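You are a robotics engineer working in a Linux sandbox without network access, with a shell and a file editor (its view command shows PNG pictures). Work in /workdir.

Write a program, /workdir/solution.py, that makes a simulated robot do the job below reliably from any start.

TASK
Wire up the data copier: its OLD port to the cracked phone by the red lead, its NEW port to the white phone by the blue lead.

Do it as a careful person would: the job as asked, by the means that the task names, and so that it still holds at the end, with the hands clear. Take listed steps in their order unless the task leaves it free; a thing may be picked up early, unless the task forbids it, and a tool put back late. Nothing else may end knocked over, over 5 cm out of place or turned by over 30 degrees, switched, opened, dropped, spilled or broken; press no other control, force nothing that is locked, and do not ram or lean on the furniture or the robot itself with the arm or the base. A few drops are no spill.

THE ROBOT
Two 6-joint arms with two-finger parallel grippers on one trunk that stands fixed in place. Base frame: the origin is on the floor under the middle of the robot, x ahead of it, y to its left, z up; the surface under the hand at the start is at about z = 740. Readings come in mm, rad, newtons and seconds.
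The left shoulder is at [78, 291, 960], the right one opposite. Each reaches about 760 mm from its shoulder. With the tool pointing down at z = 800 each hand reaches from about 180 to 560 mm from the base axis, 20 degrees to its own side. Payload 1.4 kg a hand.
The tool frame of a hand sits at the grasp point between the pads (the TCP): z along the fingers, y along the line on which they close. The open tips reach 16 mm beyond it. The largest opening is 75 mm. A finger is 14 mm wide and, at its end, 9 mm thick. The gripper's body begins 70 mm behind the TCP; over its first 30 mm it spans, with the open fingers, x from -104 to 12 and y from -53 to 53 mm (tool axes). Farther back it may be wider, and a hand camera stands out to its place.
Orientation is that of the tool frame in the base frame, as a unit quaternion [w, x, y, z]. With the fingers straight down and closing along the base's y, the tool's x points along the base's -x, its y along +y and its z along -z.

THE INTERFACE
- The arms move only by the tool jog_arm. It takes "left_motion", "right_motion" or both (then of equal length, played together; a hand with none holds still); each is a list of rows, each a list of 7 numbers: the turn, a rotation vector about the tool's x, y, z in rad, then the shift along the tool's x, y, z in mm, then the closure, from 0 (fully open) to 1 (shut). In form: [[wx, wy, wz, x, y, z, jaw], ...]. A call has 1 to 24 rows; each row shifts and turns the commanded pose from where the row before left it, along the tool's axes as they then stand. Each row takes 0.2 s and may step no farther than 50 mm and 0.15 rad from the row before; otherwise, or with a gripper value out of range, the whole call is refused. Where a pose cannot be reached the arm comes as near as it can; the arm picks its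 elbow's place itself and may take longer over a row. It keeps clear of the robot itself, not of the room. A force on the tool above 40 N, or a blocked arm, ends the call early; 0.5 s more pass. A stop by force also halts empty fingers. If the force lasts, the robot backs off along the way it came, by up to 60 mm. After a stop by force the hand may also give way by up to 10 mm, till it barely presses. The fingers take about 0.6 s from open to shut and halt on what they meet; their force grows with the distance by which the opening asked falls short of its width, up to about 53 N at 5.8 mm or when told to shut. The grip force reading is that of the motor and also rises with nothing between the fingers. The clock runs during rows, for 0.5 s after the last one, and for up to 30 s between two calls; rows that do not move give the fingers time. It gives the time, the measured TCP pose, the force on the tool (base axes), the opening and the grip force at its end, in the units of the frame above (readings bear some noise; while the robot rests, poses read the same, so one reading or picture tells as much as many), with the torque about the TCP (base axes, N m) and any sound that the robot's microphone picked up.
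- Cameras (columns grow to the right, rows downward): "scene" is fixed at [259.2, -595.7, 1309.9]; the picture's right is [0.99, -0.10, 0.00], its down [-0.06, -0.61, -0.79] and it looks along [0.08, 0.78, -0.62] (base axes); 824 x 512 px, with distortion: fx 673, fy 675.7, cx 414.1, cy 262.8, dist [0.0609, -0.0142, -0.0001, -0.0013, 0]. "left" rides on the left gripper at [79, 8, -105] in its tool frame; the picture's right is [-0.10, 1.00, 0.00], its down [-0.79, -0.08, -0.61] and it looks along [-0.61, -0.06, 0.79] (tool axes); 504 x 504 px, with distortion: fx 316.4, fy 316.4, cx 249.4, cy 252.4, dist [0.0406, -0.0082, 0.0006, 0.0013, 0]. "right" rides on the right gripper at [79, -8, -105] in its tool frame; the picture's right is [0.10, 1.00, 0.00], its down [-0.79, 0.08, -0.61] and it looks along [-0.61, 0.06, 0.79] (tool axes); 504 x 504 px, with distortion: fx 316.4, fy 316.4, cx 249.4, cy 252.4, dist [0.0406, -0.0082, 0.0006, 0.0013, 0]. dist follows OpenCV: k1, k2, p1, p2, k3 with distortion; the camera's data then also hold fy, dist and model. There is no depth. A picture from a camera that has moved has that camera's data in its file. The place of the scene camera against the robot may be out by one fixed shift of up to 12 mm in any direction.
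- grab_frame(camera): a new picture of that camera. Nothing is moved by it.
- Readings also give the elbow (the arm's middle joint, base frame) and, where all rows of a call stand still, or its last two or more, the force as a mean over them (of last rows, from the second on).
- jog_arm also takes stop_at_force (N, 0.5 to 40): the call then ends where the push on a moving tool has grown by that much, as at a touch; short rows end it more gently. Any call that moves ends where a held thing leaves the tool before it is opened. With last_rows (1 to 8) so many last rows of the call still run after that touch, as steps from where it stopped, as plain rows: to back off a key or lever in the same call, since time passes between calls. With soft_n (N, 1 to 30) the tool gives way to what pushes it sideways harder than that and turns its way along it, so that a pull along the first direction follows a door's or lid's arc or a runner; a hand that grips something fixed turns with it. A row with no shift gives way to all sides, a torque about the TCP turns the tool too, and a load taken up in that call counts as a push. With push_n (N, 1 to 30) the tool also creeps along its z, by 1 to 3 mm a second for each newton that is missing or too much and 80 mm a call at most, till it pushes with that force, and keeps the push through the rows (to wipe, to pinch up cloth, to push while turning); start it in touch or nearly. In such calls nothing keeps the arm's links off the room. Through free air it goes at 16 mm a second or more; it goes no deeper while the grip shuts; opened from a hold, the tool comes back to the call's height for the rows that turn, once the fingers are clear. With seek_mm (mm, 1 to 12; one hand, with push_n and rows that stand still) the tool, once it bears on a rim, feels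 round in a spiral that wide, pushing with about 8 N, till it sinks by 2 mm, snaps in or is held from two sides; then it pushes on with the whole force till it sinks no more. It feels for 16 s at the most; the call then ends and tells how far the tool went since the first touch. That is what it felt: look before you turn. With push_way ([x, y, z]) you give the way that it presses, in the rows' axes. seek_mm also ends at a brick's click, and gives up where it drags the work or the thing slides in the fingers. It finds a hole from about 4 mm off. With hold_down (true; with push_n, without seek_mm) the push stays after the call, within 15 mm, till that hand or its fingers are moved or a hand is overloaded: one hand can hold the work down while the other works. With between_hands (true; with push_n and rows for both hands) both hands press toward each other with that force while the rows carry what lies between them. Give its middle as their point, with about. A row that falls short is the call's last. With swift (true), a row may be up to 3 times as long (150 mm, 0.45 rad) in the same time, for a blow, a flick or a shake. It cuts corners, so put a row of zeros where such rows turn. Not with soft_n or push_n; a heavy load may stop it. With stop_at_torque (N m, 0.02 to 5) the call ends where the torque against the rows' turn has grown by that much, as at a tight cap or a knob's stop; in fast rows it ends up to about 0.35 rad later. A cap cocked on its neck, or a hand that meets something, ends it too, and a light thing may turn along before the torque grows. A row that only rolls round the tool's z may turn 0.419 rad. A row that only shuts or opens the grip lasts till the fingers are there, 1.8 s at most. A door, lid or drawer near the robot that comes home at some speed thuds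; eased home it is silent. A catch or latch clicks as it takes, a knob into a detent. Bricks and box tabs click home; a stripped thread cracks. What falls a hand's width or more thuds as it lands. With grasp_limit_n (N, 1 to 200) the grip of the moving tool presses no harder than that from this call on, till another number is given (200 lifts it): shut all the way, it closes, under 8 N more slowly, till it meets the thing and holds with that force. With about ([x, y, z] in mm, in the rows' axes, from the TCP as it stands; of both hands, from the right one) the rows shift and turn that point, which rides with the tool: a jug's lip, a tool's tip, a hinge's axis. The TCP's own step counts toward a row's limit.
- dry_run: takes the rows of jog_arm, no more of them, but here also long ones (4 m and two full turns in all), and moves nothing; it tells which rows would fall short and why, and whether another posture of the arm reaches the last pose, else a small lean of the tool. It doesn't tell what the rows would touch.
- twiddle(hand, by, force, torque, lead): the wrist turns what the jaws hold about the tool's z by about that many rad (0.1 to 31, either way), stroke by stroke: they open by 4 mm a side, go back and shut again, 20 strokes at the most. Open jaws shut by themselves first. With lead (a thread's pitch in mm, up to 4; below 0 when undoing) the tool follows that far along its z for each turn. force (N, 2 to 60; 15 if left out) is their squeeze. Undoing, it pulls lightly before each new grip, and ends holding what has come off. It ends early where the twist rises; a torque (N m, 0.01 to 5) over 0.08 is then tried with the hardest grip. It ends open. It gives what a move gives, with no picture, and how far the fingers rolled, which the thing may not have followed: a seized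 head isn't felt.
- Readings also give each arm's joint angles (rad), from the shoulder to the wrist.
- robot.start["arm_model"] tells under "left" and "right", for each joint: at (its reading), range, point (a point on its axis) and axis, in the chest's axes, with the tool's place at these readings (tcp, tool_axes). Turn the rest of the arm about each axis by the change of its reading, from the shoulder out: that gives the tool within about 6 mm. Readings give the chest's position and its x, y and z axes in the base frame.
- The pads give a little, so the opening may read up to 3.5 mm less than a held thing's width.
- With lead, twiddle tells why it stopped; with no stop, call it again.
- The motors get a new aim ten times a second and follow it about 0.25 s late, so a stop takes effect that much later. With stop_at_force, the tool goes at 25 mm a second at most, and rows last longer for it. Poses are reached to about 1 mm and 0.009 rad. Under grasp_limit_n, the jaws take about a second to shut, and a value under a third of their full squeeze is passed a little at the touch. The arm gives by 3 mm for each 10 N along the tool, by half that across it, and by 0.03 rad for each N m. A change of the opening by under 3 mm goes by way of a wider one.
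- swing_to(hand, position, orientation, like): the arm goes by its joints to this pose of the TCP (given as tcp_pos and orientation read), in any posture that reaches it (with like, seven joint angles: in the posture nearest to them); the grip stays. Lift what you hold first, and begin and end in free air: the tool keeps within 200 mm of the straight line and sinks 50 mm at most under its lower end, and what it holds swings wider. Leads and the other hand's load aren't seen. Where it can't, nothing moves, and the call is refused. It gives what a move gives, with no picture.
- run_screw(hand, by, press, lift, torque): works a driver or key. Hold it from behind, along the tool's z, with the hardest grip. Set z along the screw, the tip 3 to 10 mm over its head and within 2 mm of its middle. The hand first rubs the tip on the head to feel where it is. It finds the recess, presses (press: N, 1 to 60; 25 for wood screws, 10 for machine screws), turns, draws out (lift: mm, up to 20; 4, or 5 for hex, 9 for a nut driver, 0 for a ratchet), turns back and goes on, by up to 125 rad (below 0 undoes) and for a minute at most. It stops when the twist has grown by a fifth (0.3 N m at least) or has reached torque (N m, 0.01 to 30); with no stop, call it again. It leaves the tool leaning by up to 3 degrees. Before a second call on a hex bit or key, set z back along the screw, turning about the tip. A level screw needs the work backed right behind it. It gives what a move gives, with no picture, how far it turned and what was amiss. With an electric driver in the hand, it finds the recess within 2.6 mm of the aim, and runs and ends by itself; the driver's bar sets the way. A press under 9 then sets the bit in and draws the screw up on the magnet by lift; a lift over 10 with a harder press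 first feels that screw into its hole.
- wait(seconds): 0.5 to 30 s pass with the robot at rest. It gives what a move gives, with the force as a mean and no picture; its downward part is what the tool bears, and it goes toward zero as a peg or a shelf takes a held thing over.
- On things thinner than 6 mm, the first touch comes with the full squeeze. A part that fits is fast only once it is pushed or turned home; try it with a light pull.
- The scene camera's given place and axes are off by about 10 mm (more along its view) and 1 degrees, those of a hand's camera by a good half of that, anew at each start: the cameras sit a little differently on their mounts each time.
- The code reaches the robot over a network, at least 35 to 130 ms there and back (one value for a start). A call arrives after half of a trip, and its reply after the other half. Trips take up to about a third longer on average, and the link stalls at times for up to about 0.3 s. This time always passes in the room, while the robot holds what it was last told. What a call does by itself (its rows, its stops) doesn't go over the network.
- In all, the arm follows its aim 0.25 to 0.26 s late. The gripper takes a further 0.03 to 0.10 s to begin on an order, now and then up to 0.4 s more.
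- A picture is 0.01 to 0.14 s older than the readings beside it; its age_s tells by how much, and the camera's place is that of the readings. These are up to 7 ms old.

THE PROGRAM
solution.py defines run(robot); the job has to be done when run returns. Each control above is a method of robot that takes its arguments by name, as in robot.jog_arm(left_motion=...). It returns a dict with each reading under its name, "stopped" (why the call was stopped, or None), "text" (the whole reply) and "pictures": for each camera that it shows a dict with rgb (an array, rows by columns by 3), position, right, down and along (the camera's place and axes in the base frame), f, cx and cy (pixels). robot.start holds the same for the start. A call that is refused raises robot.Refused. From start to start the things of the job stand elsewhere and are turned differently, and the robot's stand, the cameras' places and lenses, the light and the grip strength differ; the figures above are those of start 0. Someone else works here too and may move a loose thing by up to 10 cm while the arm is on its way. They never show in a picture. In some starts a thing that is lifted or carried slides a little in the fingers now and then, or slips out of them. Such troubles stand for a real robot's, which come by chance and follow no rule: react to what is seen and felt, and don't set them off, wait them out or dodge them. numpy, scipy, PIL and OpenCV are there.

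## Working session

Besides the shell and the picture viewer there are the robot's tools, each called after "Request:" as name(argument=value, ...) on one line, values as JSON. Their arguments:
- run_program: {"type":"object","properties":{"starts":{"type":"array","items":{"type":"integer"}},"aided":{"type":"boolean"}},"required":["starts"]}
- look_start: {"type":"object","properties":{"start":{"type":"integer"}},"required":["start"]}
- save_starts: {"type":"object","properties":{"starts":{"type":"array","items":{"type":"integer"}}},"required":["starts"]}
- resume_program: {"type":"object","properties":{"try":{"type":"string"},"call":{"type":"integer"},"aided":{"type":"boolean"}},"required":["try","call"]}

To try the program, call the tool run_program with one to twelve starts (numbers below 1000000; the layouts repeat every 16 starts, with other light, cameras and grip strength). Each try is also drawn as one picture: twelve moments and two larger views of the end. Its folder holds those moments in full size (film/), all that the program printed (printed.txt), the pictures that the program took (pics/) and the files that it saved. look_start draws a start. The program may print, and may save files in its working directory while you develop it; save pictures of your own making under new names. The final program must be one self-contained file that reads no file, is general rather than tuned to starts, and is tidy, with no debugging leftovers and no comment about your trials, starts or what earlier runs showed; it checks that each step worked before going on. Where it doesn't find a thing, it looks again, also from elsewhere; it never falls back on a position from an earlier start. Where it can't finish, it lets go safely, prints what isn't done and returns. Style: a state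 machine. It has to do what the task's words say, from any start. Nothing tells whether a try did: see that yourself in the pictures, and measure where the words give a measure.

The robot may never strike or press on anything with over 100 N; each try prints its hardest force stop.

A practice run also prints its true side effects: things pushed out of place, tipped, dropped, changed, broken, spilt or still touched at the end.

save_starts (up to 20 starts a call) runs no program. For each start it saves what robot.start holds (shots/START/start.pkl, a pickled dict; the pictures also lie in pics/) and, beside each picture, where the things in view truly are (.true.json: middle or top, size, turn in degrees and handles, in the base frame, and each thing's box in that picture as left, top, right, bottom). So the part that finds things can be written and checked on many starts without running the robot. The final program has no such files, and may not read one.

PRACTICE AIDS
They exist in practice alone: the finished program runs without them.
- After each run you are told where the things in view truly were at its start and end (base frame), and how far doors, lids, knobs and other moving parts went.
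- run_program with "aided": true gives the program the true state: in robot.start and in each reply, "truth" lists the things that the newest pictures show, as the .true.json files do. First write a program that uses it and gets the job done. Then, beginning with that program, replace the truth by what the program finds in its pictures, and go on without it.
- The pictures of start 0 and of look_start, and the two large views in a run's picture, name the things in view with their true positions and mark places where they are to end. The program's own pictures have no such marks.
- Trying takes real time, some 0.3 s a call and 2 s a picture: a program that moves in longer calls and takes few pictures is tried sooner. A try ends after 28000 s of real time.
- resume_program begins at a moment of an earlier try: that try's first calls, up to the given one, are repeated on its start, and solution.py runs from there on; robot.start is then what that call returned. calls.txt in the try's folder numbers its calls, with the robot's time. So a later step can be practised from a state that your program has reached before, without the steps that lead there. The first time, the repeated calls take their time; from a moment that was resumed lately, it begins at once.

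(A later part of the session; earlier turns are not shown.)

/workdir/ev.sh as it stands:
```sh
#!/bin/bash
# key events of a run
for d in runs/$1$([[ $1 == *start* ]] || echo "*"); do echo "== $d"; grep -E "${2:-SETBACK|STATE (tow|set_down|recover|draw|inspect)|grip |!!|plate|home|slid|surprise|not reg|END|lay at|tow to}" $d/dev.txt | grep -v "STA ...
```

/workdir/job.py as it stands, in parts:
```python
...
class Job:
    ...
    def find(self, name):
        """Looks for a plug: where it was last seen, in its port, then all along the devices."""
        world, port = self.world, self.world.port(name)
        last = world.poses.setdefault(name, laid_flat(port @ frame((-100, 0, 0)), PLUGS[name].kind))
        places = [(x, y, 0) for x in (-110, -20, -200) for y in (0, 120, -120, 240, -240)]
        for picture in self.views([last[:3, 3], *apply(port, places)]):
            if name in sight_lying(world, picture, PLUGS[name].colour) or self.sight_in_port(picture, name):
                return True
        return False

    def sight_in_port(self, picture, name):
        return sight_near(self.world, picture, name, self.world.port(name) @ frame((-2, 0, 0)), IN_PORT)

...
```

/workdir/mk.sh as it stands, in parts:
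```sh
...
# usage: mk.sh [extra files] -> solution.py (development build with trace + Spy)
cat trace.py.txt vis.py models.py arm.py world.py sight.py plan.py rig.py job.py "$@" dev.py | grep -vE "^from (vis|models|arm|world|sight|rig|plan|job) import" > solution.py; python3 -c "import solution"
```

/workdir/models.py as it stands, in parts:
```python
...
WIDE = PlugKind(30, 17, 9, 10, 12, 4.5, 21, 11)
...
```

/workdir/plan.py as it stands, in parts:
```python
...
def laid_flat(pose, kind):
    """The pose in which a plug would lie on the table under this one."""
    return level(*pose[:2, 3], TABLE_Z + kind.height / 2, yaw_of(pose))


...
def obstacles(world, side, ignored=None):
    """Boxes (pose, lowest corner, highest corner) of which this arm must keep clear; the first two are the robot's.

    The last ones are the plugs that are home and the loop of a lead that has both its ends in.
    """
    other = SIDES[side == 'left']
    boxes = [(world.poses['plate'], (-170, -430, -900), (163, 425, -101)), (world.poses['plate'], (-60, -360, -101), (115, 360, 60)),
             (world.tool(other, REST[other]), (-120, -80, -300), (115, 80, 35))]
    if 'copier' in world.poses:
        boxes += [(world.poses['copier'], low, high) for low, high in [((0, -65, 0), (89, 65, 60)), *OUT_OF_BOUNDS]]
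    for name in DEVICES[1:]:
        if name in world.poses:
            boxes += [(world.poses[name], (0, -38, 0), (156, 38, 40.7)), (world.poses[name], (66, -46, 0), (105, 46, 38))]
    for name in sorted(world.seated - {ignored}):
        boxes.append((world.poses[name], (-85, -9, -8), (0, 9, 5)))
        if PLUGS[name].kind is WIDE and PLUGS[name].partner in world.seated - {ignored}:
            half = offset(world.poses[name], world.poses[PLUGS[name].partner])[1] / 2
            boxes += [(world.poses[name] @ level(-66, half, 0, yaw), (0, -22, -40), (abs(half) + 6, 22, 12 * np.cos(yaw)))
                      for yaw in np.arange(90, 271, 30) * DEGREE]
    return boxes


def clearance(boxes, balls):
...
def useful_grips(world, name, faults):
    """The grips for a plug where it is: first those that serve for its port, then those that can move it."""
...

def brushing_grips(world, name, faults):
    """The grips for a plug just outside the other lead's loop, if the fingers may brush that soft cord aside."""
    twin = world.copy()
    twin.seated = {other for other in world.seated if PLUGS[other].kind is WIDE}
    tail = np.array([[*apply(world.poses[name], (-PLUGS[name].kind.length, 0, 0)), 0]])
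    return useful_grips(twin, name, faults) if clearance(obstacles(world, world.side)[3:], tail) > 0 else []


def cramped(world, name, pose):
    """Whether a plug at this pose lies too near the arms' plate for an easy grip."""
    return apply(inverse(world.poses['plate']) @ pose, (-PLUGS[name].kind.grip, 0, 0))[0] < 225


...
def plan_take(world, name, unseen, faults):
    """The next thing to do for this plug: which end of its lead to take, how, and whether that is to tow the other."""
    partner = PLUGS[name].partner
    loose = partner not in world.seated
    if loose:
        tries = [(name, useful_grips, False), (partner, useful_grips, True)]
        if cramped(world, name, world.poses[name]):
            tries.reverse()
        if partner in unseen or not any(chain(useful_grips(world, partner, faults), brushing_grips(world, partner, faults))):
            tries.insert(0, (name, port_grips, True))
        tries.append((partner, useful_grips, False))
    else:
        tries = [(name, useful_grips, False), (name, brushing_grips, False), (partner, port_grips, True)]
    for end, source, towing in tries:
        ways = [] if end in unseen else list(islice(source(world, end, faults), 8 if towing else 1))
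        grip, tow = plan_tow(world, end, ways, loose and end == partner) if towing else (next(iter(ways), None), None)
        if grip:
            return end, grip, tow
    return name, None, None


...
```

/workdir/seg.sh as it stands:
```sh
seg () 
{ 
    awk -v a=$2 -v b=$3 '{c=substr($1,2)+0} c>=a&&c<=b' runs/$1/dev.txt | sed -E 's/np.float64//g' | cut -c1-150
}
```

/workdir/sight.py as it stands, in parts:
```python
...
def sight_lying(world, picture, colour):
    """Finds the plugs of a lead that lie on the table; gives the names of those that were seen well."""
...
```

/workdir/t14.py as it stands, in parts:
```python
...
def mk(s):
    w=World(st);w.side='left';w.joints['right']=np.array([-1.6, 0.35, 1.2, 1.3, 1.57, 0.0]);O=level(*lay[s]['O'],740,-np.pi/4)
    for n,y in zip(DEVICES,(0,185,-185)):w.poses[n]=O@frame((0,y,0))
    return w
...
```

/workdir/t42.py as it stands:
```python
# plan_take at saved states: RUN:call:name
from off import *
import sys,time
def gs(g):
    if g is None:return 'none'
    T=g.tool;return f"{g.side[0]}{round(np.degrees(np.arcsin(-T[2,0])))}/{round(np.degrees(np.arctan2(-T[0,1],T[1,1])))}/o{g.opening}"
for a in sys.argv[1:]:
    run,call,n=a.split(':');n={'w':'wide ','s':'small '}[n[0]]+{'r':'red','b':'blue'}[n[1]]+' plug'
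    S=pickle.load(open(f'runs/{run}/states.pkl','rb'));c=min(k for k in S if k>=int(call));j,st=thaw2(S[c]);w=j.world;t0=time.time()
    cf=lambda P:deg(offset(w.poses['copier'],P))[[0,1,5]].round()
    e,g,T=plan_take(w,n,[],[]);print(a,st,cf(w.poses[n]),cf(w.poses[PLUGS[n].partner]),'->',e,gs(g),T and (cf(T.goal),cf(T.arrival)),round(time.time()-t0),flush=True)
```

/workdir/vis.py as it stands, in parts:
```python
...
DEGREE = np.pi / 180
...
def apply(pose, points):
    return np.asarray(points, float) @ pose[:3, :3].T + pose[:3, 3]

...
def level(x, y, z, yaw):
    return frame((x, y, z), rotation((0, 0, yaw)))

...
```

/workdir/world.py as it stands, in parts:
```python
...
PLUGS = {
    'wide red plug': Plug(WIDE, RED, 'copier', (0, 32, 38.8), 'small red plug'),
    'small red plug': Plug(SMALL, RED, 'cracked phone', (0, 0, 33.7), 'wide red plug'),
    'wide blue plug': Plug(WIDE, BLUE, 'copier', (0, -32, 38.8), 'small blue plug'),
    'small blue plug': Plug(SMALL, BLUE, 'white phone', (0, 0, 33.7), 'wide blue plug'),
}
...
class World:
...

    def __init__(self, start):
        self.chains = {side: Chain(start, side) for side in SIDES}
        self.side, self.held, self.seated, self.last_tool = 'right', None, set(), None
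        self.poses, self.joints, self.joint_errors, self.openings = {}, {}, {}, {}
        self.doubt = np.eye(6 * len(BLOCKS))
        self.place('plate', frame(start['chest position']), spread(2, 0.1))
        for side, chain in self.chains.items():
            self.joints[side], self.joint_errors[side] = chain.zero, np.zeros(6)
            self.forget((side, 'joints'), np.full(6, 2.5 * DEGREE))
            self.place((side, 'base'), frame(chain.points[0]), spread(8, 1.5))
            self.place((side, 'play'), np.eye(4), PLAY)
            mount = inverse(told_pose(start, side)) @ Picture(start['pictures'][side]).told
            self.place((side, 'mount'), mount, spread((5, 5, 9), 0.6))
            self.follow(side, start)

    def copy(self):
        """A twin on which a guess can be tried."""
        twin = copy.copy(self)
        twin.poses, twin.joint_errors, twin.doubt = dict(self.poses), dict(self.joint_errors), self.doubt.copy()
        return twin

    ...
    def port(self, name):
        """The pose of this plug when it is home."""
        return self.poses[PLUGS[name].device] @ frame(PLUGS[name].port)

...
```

Request:
run_program(starts=[2016,2006,2009,2013], aided=true)

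```text
start 2016: the program ran to its end; ended at 514 s after 190 calls; force stops 0; side effects: none; picture: runs/029_start2016/film.png
truly, at the start (base frame, mm): red data lead middle [439.0, 135.0, 742.0]; wide red plug middle [395.0, 28.0, 744.0], turned -151.0 degrees; small red plug middle [539.0, 83.0, 744.0], turned -169.0 degrees; blue data lead middle [267.0, -18.0, 742.0]; wide blue plug middle [362.0, -83.0, 744.0], turned -176.0 degrees; small blue plug middle [211.0, -116.0, 744.0], turned -158.0 degrees; mailer left inner wall middle [164.0, -267.0, 741.0], turned to 0.0 degrees (shut 90.0, open 0.0)
truly, at the end (base frame, mm): red data lead middle [451.0, 51.0, 758.0]; wide red plug middle [457.0, -59.0, 779.0], turned -135.0 degrees; small red plug middle [566.0, 49.0, 774.0], turned -135.0 degrees; blue data lead middle [324.0, -74.0, 763.0]; wide blue plug middle [458.0, 5.0, 748.0], turned -93.0 degrees; small blue plug middle [304.0, -212.0, 774.0], turned -135.0 degrees; mailer left inner wall middle [164.0, -267.0, 741.0], turned to 0.0 degrees (shut 90.0, open 0.0); mailer left back ear middle [168.0, -387.0, 741.0], turned to 0.0 degrees (shut 90.0, open 0.0)
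truly, parts that move: mailer left inner wall turns from 90 (shut) to 0 (open) degrees: 0 at the start, 0 to 0 on the way, 0 at the end; mailer left wall top turns from 90 (shut) to 0 (open) degrees: 0 at the start, 0 to 0 on the way, 0 at the end; mailer left outer wall turns from 90 (shut) to 0 (open) degrees: -0 at the start, -0 to -0 on the way, -0 at the end; mailer left back ear turns from 90 (shut) to 0 (open) degrees: 0 at the start, 0 to 0 on the way, 0 at the end; mailer left lid wing turns from 90 (shut) to 0 (open) degrees: 0 at the start, 0 to 0 on the way, 0 at the end; mailer back wall turns from 90 (shut) to 0 (open) degrees: -0 at the start, -0 to -0 on the way, -0 at the end; mailer lid turns from 90 (shut) to 0 (open) degrees: -0 at the start, -0 to -0 on the way, -0 at the end; mailer tuck flap turns from 90 (shut) to 0 (open) degrees: -0 at the start, -0 to -0 on the way, -0 at the end
wide blue plug: the arm was stopped on its way
wide blue plug: neither end of the lead can be taken
wide blue plug: neither end of the lead can be taken
wide blue plug: neither end of the lead can be taken
wide blue plug: neither end of the lead can be taken
wide blue plug: neither end of the lead can be taken
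wide blue plug: neither end of the lead can be taken
wide blue plug: neither end of the lead can be taken
Not done: the wide blue plug is not in the copier.

start 2006: the program ran to its end; ended at 480 s after 252 calls; force stops 0; side effects: none; picture: runs/029_start2006/film.png
truly, at the start (base frame, mm): red data lead middle [395.0, -7.0, 742.0]; wide red plug middle [407.0, -122.0, 744.0], turned -122.0 degrees; small red plug middle [507.0, -3.0, 744.0], turned -140.0 degrees; blue data lead middle [180.0, -188.0, 742.0]; wide blue plug middle [296.0, -177.0, 744.0], turned -136.0 degrees; small blue plug middle [200.0, -299.0, 744.0], turned -118.0 degrees
truly, at the end (base frame, mm): red data lead middle [382.0, -85.0, 762.0]; wide red plug middle [387.0, -200.0, 779.0], turned -135.0 degrees; small red plug middle [495.0, -92.0, 774.0], turned -135.0 degrees; blue data lead middle [226.0, -241.0, 762.0]; wide blue plug middle [341.0, -245.0, 779.0], turned -135.0 degrees; small blue plug middle [233.0, -354.0, 774.0], turned -135.0 degrees
truly, parts that move: mailer left inner wall turns from 90 (shut) to 0 (open) degrees: 0 at the start, 0 to 0 on the way, 0 at the end; mailer left back ear turns from 90 (shut) to 0 (open) degrees: 0 at the start, 0 to 0 on the way, 0 at the end; mailer left lid wing turns from 90 (shut) to 0 (open) degrees: 0 at the start, 0 to 0 on the way, 0 at the end; mailer left outer wall turns from 90 (shut) to 0 (open) degrees: -0 at the start, -0 to -0 on the way, -0 at the end; mailer back wall turns from 90 (shut) to 0 (open) degrees: -0 at the start, -0 to -0 on the way, -0 at the end; mailer left wall top turns from 90 (shut) to 0 (open) degrees: 0 at the start, 0 to 0 on the way, 0 at the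 end; mailer lid turns from 90 (shut) to 0 (open) degrees: -0 at the start, -0 to -0 on the way, -0 at the end; mailer tuck flap turns from 90 (shut) to 0 (open) degrees: -0 at the start, -0 to -0 on the way, -0 at the end
wide blue plug: the arm was stopped on its way
All four plugs are home.

start 2009: the program ran to its end; ended at 346 s after 182 calls; force stops 0; side effects: none; picture: runs/029_start2009/film.png
truly, at the start (base frame, mm): red data lead middle [449.0, 81.0, 742.0]; wide red plug middle [516.0, -14.0, 744.0], turned -93.0 degrees; small red plug middle [546.0, 138.0, 744.0], turned -111.0 degrees; blue data lead middle [259.0, -77.0, 742.0]; wide blue plug middle [360.0, -20.0, 744.0], turned -112.0 degrees; small blue plug middle [323.0, -170.0, 744.0], turned -94.0 degrees; mailer left inner wall middle [199.0, -303.0, 741.0], turned to 0.0 degrees (shut 90.0, open 0.0); mailer left wall top middle [174.0, -328.0, 741.0], turned to 0.0 degrees (shut 90.0, open 0.0); mailer left outer wall middle [149.0, -353.0, 741.0], turned to -0.0 degrees (shut 90.0, open 0.0); mailer left back ear middle [203.0, -423.0, 741.0], turned to 0.0 degrees (shut 90.0, open 0.0)
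truly, at the end (base frame, mm): red data lead middle [488.0, 21.0, 761.0]; wide red plug middle [493.0, -94.0, 779.0], turned -135.0 degrees; small red plug middle [601.0, 14.0, 774.0], turned -135.0 degrees; blue data lead middle [332.0, -134.0, 763.0]; wide blue plug middle [447.0, -139.0, 779.0], turned -135.0 degrees; small blue plug middle [340.0, -248.0, 774.0], turned -135.0 degrees; mailer left inner wall middle [199.0, -303.0, 741.0], turned to 0.0 degrees (shut 90.0, open 0.0); mailer left wall top middle [174.0, -328.0, 741.0], turned to 0.0 degrees (shut 90.0, open 0.0); mailer left outer wall middle [149.0, -353.0, 741.0], turned to -0.0 degrees (shut 90.0, open 0.0); mailer left back ear middle [203.0, -423.0, 741.0], turned to 0.0 degrees (shut 90.0, open 0.0)
truly, parts that move: mailer left inner wall turns from 90 (shut) to 0 (open) degrees: 0 at the start, 0 to 0 on the way, 0 at the end; mailer left wall top turns from 90 (shut) to 0 (open) degrees: 0 at the start, 0 to 0 on the way, 0 at the end; mailer left outer wall turns from 90 (shut) to 0 (open) degrees: -0 at the start, -0 to -0 on the way, -0 at the end; mailer left back ear turns from 90 (shut) to 0 (open) degrees: 0 at the start, 0 to 0 on the way, 0 at the end; mailer left lid wing turns from 90 (shut) to 0 (open) degrees: 0 at the start, 0 to 0 on the way, 0 at the end; mailer back wall turns from 90 (shut) to 0 (open) degrees: -0 at the start, -0 to -0 on the way, -0 at the end; mailer lid turns from 90 (shut) to 0 (open) degrees: -0 at the start, -0 to -0 on the way, -0 at the end; mailer tuck flap turns from 90 (shut) to 0 (open) degrees: -0 at the start, -0 to -0 on the way, -0 at the end
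All four plugs are home.

start 2013: the program ran to its end; ended at 471 s after 236 calls; force stops 0; side effects: none; picture: runs/029_start2013/film.png
truly, at the start (base frame, mm): red data lead middle [471.0, 98.0, 742.0]; wide red plug middle [462.0, -18.0, 744.0], turned -133.0 degrees; small red plug middle [582.0, 80.0, 744.0], turned -151.0 degrees; blue data lead middle [247.0, -48.0, 742.0]; wide blue plug middle [362.0, -61.0, 744.0], turned -148.0 degrees; small blue plug middle [243.0, -160.0, 744.0], turned -130.0 degrees
truly, at the end (base frame, mm): red data lead middle [418.0, 21.0, 762.0]; wide red plug middle [422.0, -94.0, 779.0], turned -135.0 degrees; small red plug middle [531.0, 14.0, 774.0], turned -135.0 degrees; blue data lead middle [261.0, -135.0, 762.0]; wide blue plug middle [377.0, -139.0, 779.0], turned -135.0 degrees; small blue plug middle [269.0, -248.0, 774.0], turned -135.0 degrees; mailer left inner wall middle [129.0, -303.0, 741.0], turned to 0.0 degrees (shut 90.0, open 0.0); mailer left wall top middle [104.0, -328.0, 741.0], turned to 0.0 degrees (shut 90.0, open 0.0); mailer left outer wall middle [78.0, -353.0, 741.0], turned to -0.0 degrees (shut 90.0, open 0.0); mailer left back ear middle [133.0, -423.0, 741.0], turned to 0.0 degrees (shut 90.0, open 0.0); mailer left lid wing middle [189.0, -492.0, 741.0], turned to 0.0 degrees (shut 90.0, open 0.0)
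truly, parts that move: mailer left inner wall turns from 90 (shut) to 0 (open) degrees: 0 at the start, 0 to 0 on the way, 0 at the end; mailer left back ear turns from 90 (shut) to 0 (open) degrees: 0 at the start, 0 to 0 on the way, 0 at the end; mailer left lid wing turns from 90 (shut) to 0 (open) degrees: 0 at the start, 0 to 0 on the way, 0 at the end; mailer lid turns from 90 (shut) to 0 (open) degrees: -0 at the start, -0 to -0 on the way, -0 at the end; mailer tuck flap turns from 90 (shut) to 0 (open) degrees: -0 at the start, -0 to -0 on the way, -0 at the end; mailer back wall turns from 90 (shut) to 0 (open) degrees: -0 at the start, -0 to -0 on the way, -0 at the end; mailer right lid wing turns from 90 (shut) to 0 (open) degrees: 0 at the start, 0 to 0 on the way, 0 at the end; mailer right back ear turns from 90 (shut) to 0 (open) degrees: 0 at the start, 0 to 0 on the way, 0 at the end
wide red plug: the arm was stopped on its way
small blue plug: the arm was stopped on its way
All four plugs are home.
```

```bash
cd /workdir && ./ev.sh 029 "SETBACK|FAULT|grip |slid|lay at|tow to|stopped|blocked|not reg|out of reach|surprise|!! [a-z]" | cut -c1-120;  . seg.sh; seg 029_start2016 150 172 | cut -c1-130
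```

```text
== runs/029_start2006
c9 p4   grip wide red plug left tilt 34 turn 0 open 36 tow False [-42. 105. -55. 255.]
c53 p24   grip small red plug left tilt 28 turn 0 open 32 tow False [-52. 255.  -0.  32.]
c93 p43   grip wide blue plug left tilt 34 turn 0 open 36 tow True [ -81.  -17.  -64. -166.]
c104 p48   tow to [-177.   205.1   75.   -89.7  -79.9    4. ]
c104 p48   FAULT slide
c107 p49   lay at [-185.    48.     4.5    0.     0.   -25. ]
c118 p53   grip small blue plug right tilt -8 turn -15 open 32 tow False [-123.  -50. -182.   54.]
c123 p55   surprise 4 (21, 74, 0.34) 0.63
c123 p55   surprise 10 (50, 69, 0.33) 0.63
c134 p60   lay at [-130.2  -25.5    4.     0.     0.   -24.9]
c145 p64   grip small blue plug right tilt 4 turn -15 open 32 tow False [-137.  -23. -176.   65.]
c185 p83   grip wide blue plug right tilt 28 turn 15 open 36 tow False [-148.   73.   -1. -185.]
c196 p88   FAULT drop 14 18
c197 p88 SETBACK the arm was stopped on its way
c201 p89   grip wide blue plug left tilt 34 turn 0 open 36 tow False [ -22.  -22.   -1. -185.]
== runs/029_start2009
c9 p4   grip wide red plug left tilt 34 turn 0 open 36 tow False [ -45.  115. -128.  239.]
c51 p23   grip small red plug left tilt 40 turn 0 open 32 tow False [-126.  241.    1.   32.]
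c91 p42   grip small blue plug right tilt 22 turn 0 open 32 tow False [ -71. -133.  -69. -130.]
c132 p61   grip wide blue plug left tilt 34 turn 0 open 36 tow False [-147.   -1.   -0. -184.]
== runs/029_start2013
c7 p3   grip wide blue plug left tilt 34 turn 0 open 36 tow False [ -66.    9.  -80. -140.]
c19 p8   lay at [-160.     8.     4.5    0.    -0.   -25. ]
c19 p8   FAULT slide
c31 p12   grip wide red plug left tilt 34 turn 0 open 36 tow False [-26. 115. -11. 264.]
c42 p17   FAULT drop 11 12
c43 p17 SETBACK the arm was stopped on its way
c49 p19   grip wide red plug right tilt 34 turn 0 open 36 tow False [-21.  34. -12. 258.]
c87 p36   grip small red plug left tilt 34 turn 0 open 32 tow False [-14. 254.  -0.  32.]
c129 p55   grip small blue plug right tilt 8 turn -27 open 32 tow False [ -99. -123. -159.   15.]
c143 p61   FAULT drop 7 12
c144 p61 SETBACK the arm was stopped on its way
c150 p63   grip small blue plug right tilt 15 turn -27 open 32 tow False [ -56. -158. -151.   35.]
c190 p82   grip wide blue plug right tilt 28 turn 15 open 36 tow False [-148.   41.   -1. -185.]
c201 p87   FAULT slide
== runs/029_start2016
c9 p4   grip wide red plug left tilt 34 turn 0 open 36 tow False [-107.   45.  -47.  183.]
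c24 p10   FAULT slide
c50 p22   grip small red plug left tilt 28 turn 0 open 32 tow False [-40. 186.   1.  32.]
c90 p41   grip wide blue plug left tilt 34 turn 0 open 36 tow True [ -54.  -63. -136. -189.]
c103 p47   tow to [ -27.2  186.5   75.  -110.   -99.8    4. ]
c103 p47   FAULT drop 18 22
c104 p47 SETBACK the arm was stopped on its way
c110 p49   grip small blue plug left tilt 28 turn 0 open 32 tow False [-122. -154.  -27.  124.]
c121 p54   FAULT slide
c155 p70 SETBACK neither end of the lead can be taken
c159 p71 SETBACK neither end of the lead can be taken
c163 p72 SETBACK neither end of the lead can be taken
c167 p73 SETBACK neither end of the lead can be taken
c171 p74 SETBACK neither end of the lead can be taken
c175 p75 SETBACK neither end of the lead can be taken
c179 p76 SETBACK neither end of the lead can be taken
c150 p68    tip [6.2 0.3 0.9 0.1 0.2 0.2] H [-7.7 19.9] 27.9 0.87 0.93 F [ 4. -2.  0.] 90
c153 p69   home small blue plug 0.95 [-0.3  0.1  0.1  0.2 -1.1 -0.1]
c153 p69 STATE choose small blue plug
c153 p69 STATE locate wide blue plug
c154 p69 travel left (1, (5.3)) err [-3.2  3.5  2.  -0.   0.  -0.2]
c155 p70  patch [168. 124.] [('wide blue plug', 0.81)]
c155 p70     wide blue plug [459.3   9.1 744.8] [ 6.2  1.3 -0.4] (458.0, 5.0, 748.0, -3.0, 78)
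c155 p70 SETBACK neither end of the lead can be taken
c155 p70 STATE recover wide blue plug
c157 p70 STATE choose wide blue plug
c157 p70 STATE locate wide blue plug
c158 p70 travel left (1, (75.8)) err [-0.9 -1.7 -2.   0.5  0.4  0.2]
c159 p71  patch [237. 150.] [('wide blue plug', 0.78)]
c159 p71     wide blue plug [459.6   9.1 744.9] [ 5.1  1.8 -0.4] (458.0, 5.0, 748.0, -3.0, 78)
c159 p71 SETBACK neither end of the lead can be taken
c159 p71 STATE recover wide blue plug
c161 p71 STATE choose wide blue plug
c161 p71 STATE locate wide blue plug
c162 p71 travel left (1, (75.8)) err [-0.8  0.  -0.8  0.4 -0.  -0.1]
c163 p72  patch [236. 148.] [('wide blue plug', 0.79)]
c163 p72     wide blue plug [459.8   9.  744.7] [ 5.9  0.9 -0.8] (458.0, 5.0, 748.0, -3.0, 78)
c163 p72 SETBACK neither end of the lead can be taken
c163 p72 STATE recover wide blue plug
c165 p72 STATE choose wide blue plug
c165 p72 STATE locate wide blue plug
c166 p72 travel left (1, (75.8)) err [-2.1  0.2 -2.3  0.4 -0.3 -0.2]
c167 p73  patch [231. 146.] [('wide blue plug', 0.76)]
c167 p73     wide blue plug [459.7   9.  744.8] [ 5.3  1.7 -0.7] (458.0, 5.0, 748.0, -3.0, 78)
c167 p73 SETBACK neither end of the lead can be taken
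c167 p73 STATE recover wide blue plug
c169 p73 STATE choose wide blue plug
c169 p73 STATE locate wide blue plug
c170 p73 travel left (1, (75.7)) err [-0.8  0.9 -0.6  0.6 -0.2 -0.1]
c171 p74  patch [231. 148.] [('wide blue plug', 0.79)]
c171 p74     wide blue plug [459.7   8.7 744.7] [ 6.4  0.8 -0.8] (458.0, 5.0, 748.0, -3.0, 78)
c171 p74 SETBACK neither end of the lead can be taken
c171 p74 STATE recover wide blue plug
```

View /workdir/runs/029_start2016/film.png

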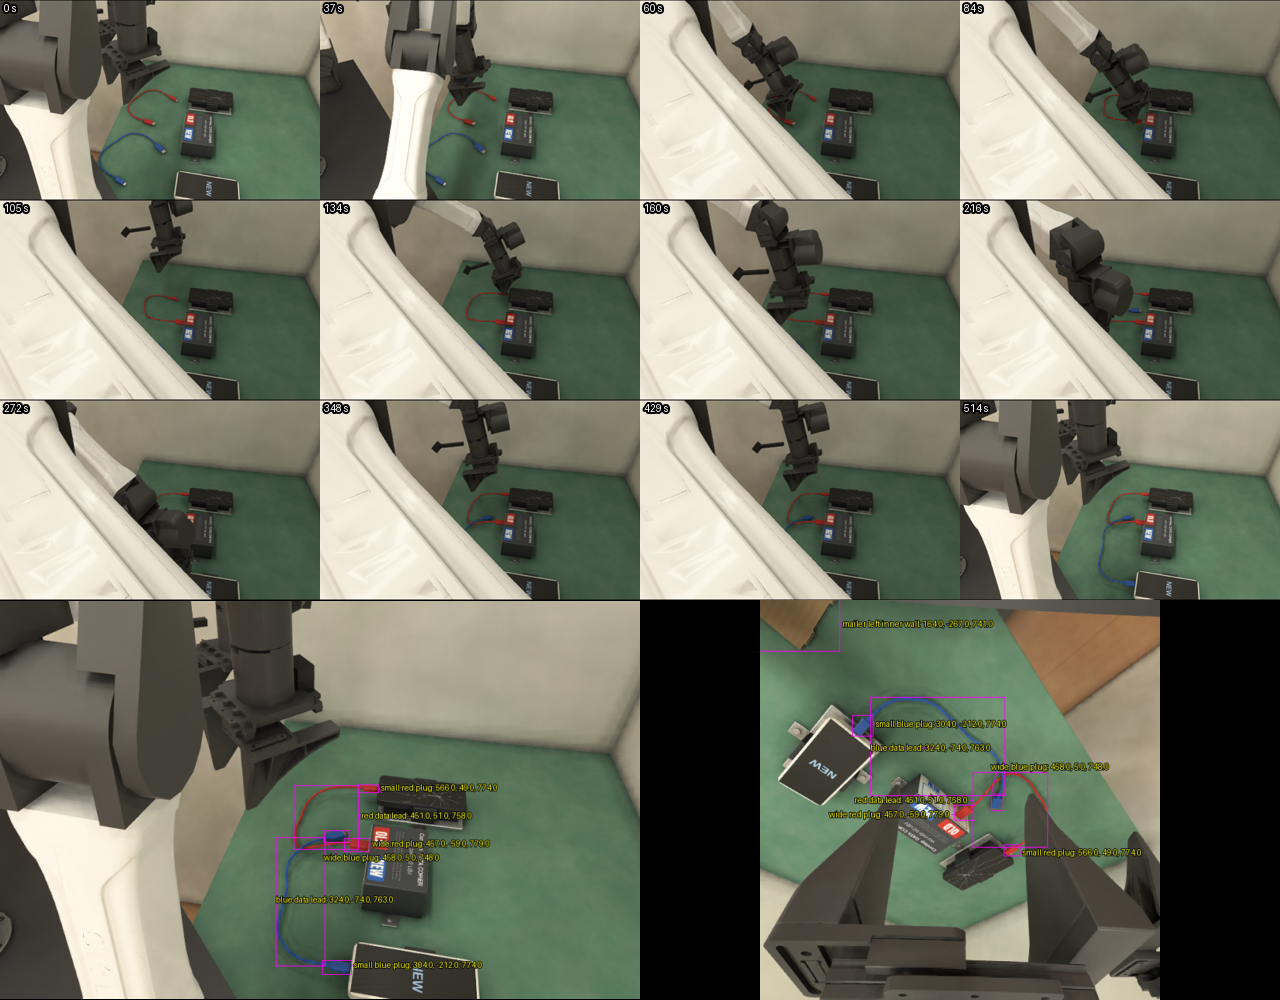

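```bash
cd /workdir && export OMP_NUM_THREADS=1 OPENBLAS_NUM_THREADS=1 && python3 - <<'EOF'
p=open('plan.py').read()
a=p.index('def brushing_grips');b=p.index('def cramped')
p=p[:a]+'''def softened(world, stiff):
    """The world with the cords of the plugs that are home in the way only for so many mm from their shoulders."""
    twin = world.copy()
    twin.stiff = stiff
    return twin


def brushing_grips(world, name, faults):
    """The grips for a plug just outside the other lead's loop, if the fingers may brush that soft cord aside."""
    tail = np.array([[*apply(world.poses[name], (-PLUGS[name].kind.length, 0, 0)), 0]])
    outside = clearance(obstacles(world, world.side)[3:], tail) > 0
    return useful_grips(softened(world, 85), name, faults) if outside else []


def bold_grips(world, name, faults):
    """The last resort: grips that keep clear of the plugs that are home, but not of their cords."""
    return useful_grips(softened(world, 40), name, faults)


'''+p[b:]
p=p.replace("(world.poses[name], (-85, -9, -8), (0, 9, 5))","(world.poses[name], (-(world.stiff or 85), -9, -8), (0, 9, 5))")
p=p.replace("if PLUGS[name].kind is WIDE and PLUGS[name].partner in","if not world.stiff and PLUGS[name].kind is WIDE and PLUGS[name].partner in")
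p=p.replace("    for end, source, towing in tries:","    for end, source, towing in tries + [(name, bold_grips, False)]:")
open('plan.py','w').write(p)
w=open('world.py').read()
w=w.replace('''    """

    def __init__(self, start):
        self.chains''','''    """

    stiff = None  # if set, the cords of seated plugs are obstacles only for this length

    def __init__(self, start):
        self.chains''')
open('world.py','w').write(w)
j=open('job.py').read()
j=j.replace("if name in sight_lying(world, picture, PLUGS[name].colour) or self.sight_in_port(picture, name):","if self.sight_in_port(picture, name) or name in sight_lying(world, picture, PLUGS[name].colour):")
open('job.py','w').write(j)
EOF
./mk.sh; python3 t42.py 029_start2016:157:wb 025_start6:200:wb 024_start6:300:wb 2>&1 | tail; python3 -m black --version; python3 -m pyflakes --version; awk 'length>120' vis.py models.py arm.py world.py sight.py plan.py rig.py job.py | grep -v trace | wc -l
cat > t44.py <<'EOF'
# map of where the wide blue plug can be taken with everything else home
from t14 import *
import sys
w=mk(int(sys.argv[1]));n='wide blue plug'
for o in PLUGS:
    w.poses[o]=w.port(o)
    if o!=n:w.seated.add(o)
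for x in (-20,-50,-80,-110,-140):
    row=''
    for y in range(-20,181,25):
        w.poses[n]=laid_flat(w.poses['copier']@level(x,y,0,float(sys.argv[2])*DEGREE),WIDE)
        row+='u' if any(useful_grips(w,n,[])) else 'b' if any(brushing_grips(w,n,[])) else 'B' if any(bold_grips(w,n,[])) else '.'
    print(x,row,flush=True)
EOF
python3 t44.py 0 45 > tmp/m0.txt & python3 t44.py 6 45 > tmp/m6.txt; wait; paste tmp/m0.txt tmp/m6.txt
```

```text
029_start2016:157:wb locate [-49.  88.  50.] [  -1. -185.    0.] -> wide blue plug l34/0/o36 None 14
025_start6:200:wb recover [-145.   74.   64.] [  -2. -185.   -1.] -> wide blue plug r28/15/o36 None 4
Traceback (most recent call last):
  File "/workdir/t42.py", line 9, in <module>
    S=pickle.load(open(f'runs/{run}/states.pkl','rb'));c=min(k for k in S if k>=int(call));j,st=thaw2(S[c]);w=j.world;t0=time.time()
                                                         ~~~^^^^^^^^^^^^^^^^^^^^^^^^^^^^^^
ValueError: min() iterable argument is empty
40
-20 uu...bbb.	-20 ub...bbb.
-50 uuBBBBBBB	-50 uuB.BBBBB
-80 uuuBBBBBB	-80 uubBBBBBB
-110 uuubBBBBB	-110 ubbbBBBBB
-140 uuuuubbbb	-140 Buuuubbbb
python3.13: No module named black
python3.13: No module named pyflakes
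```

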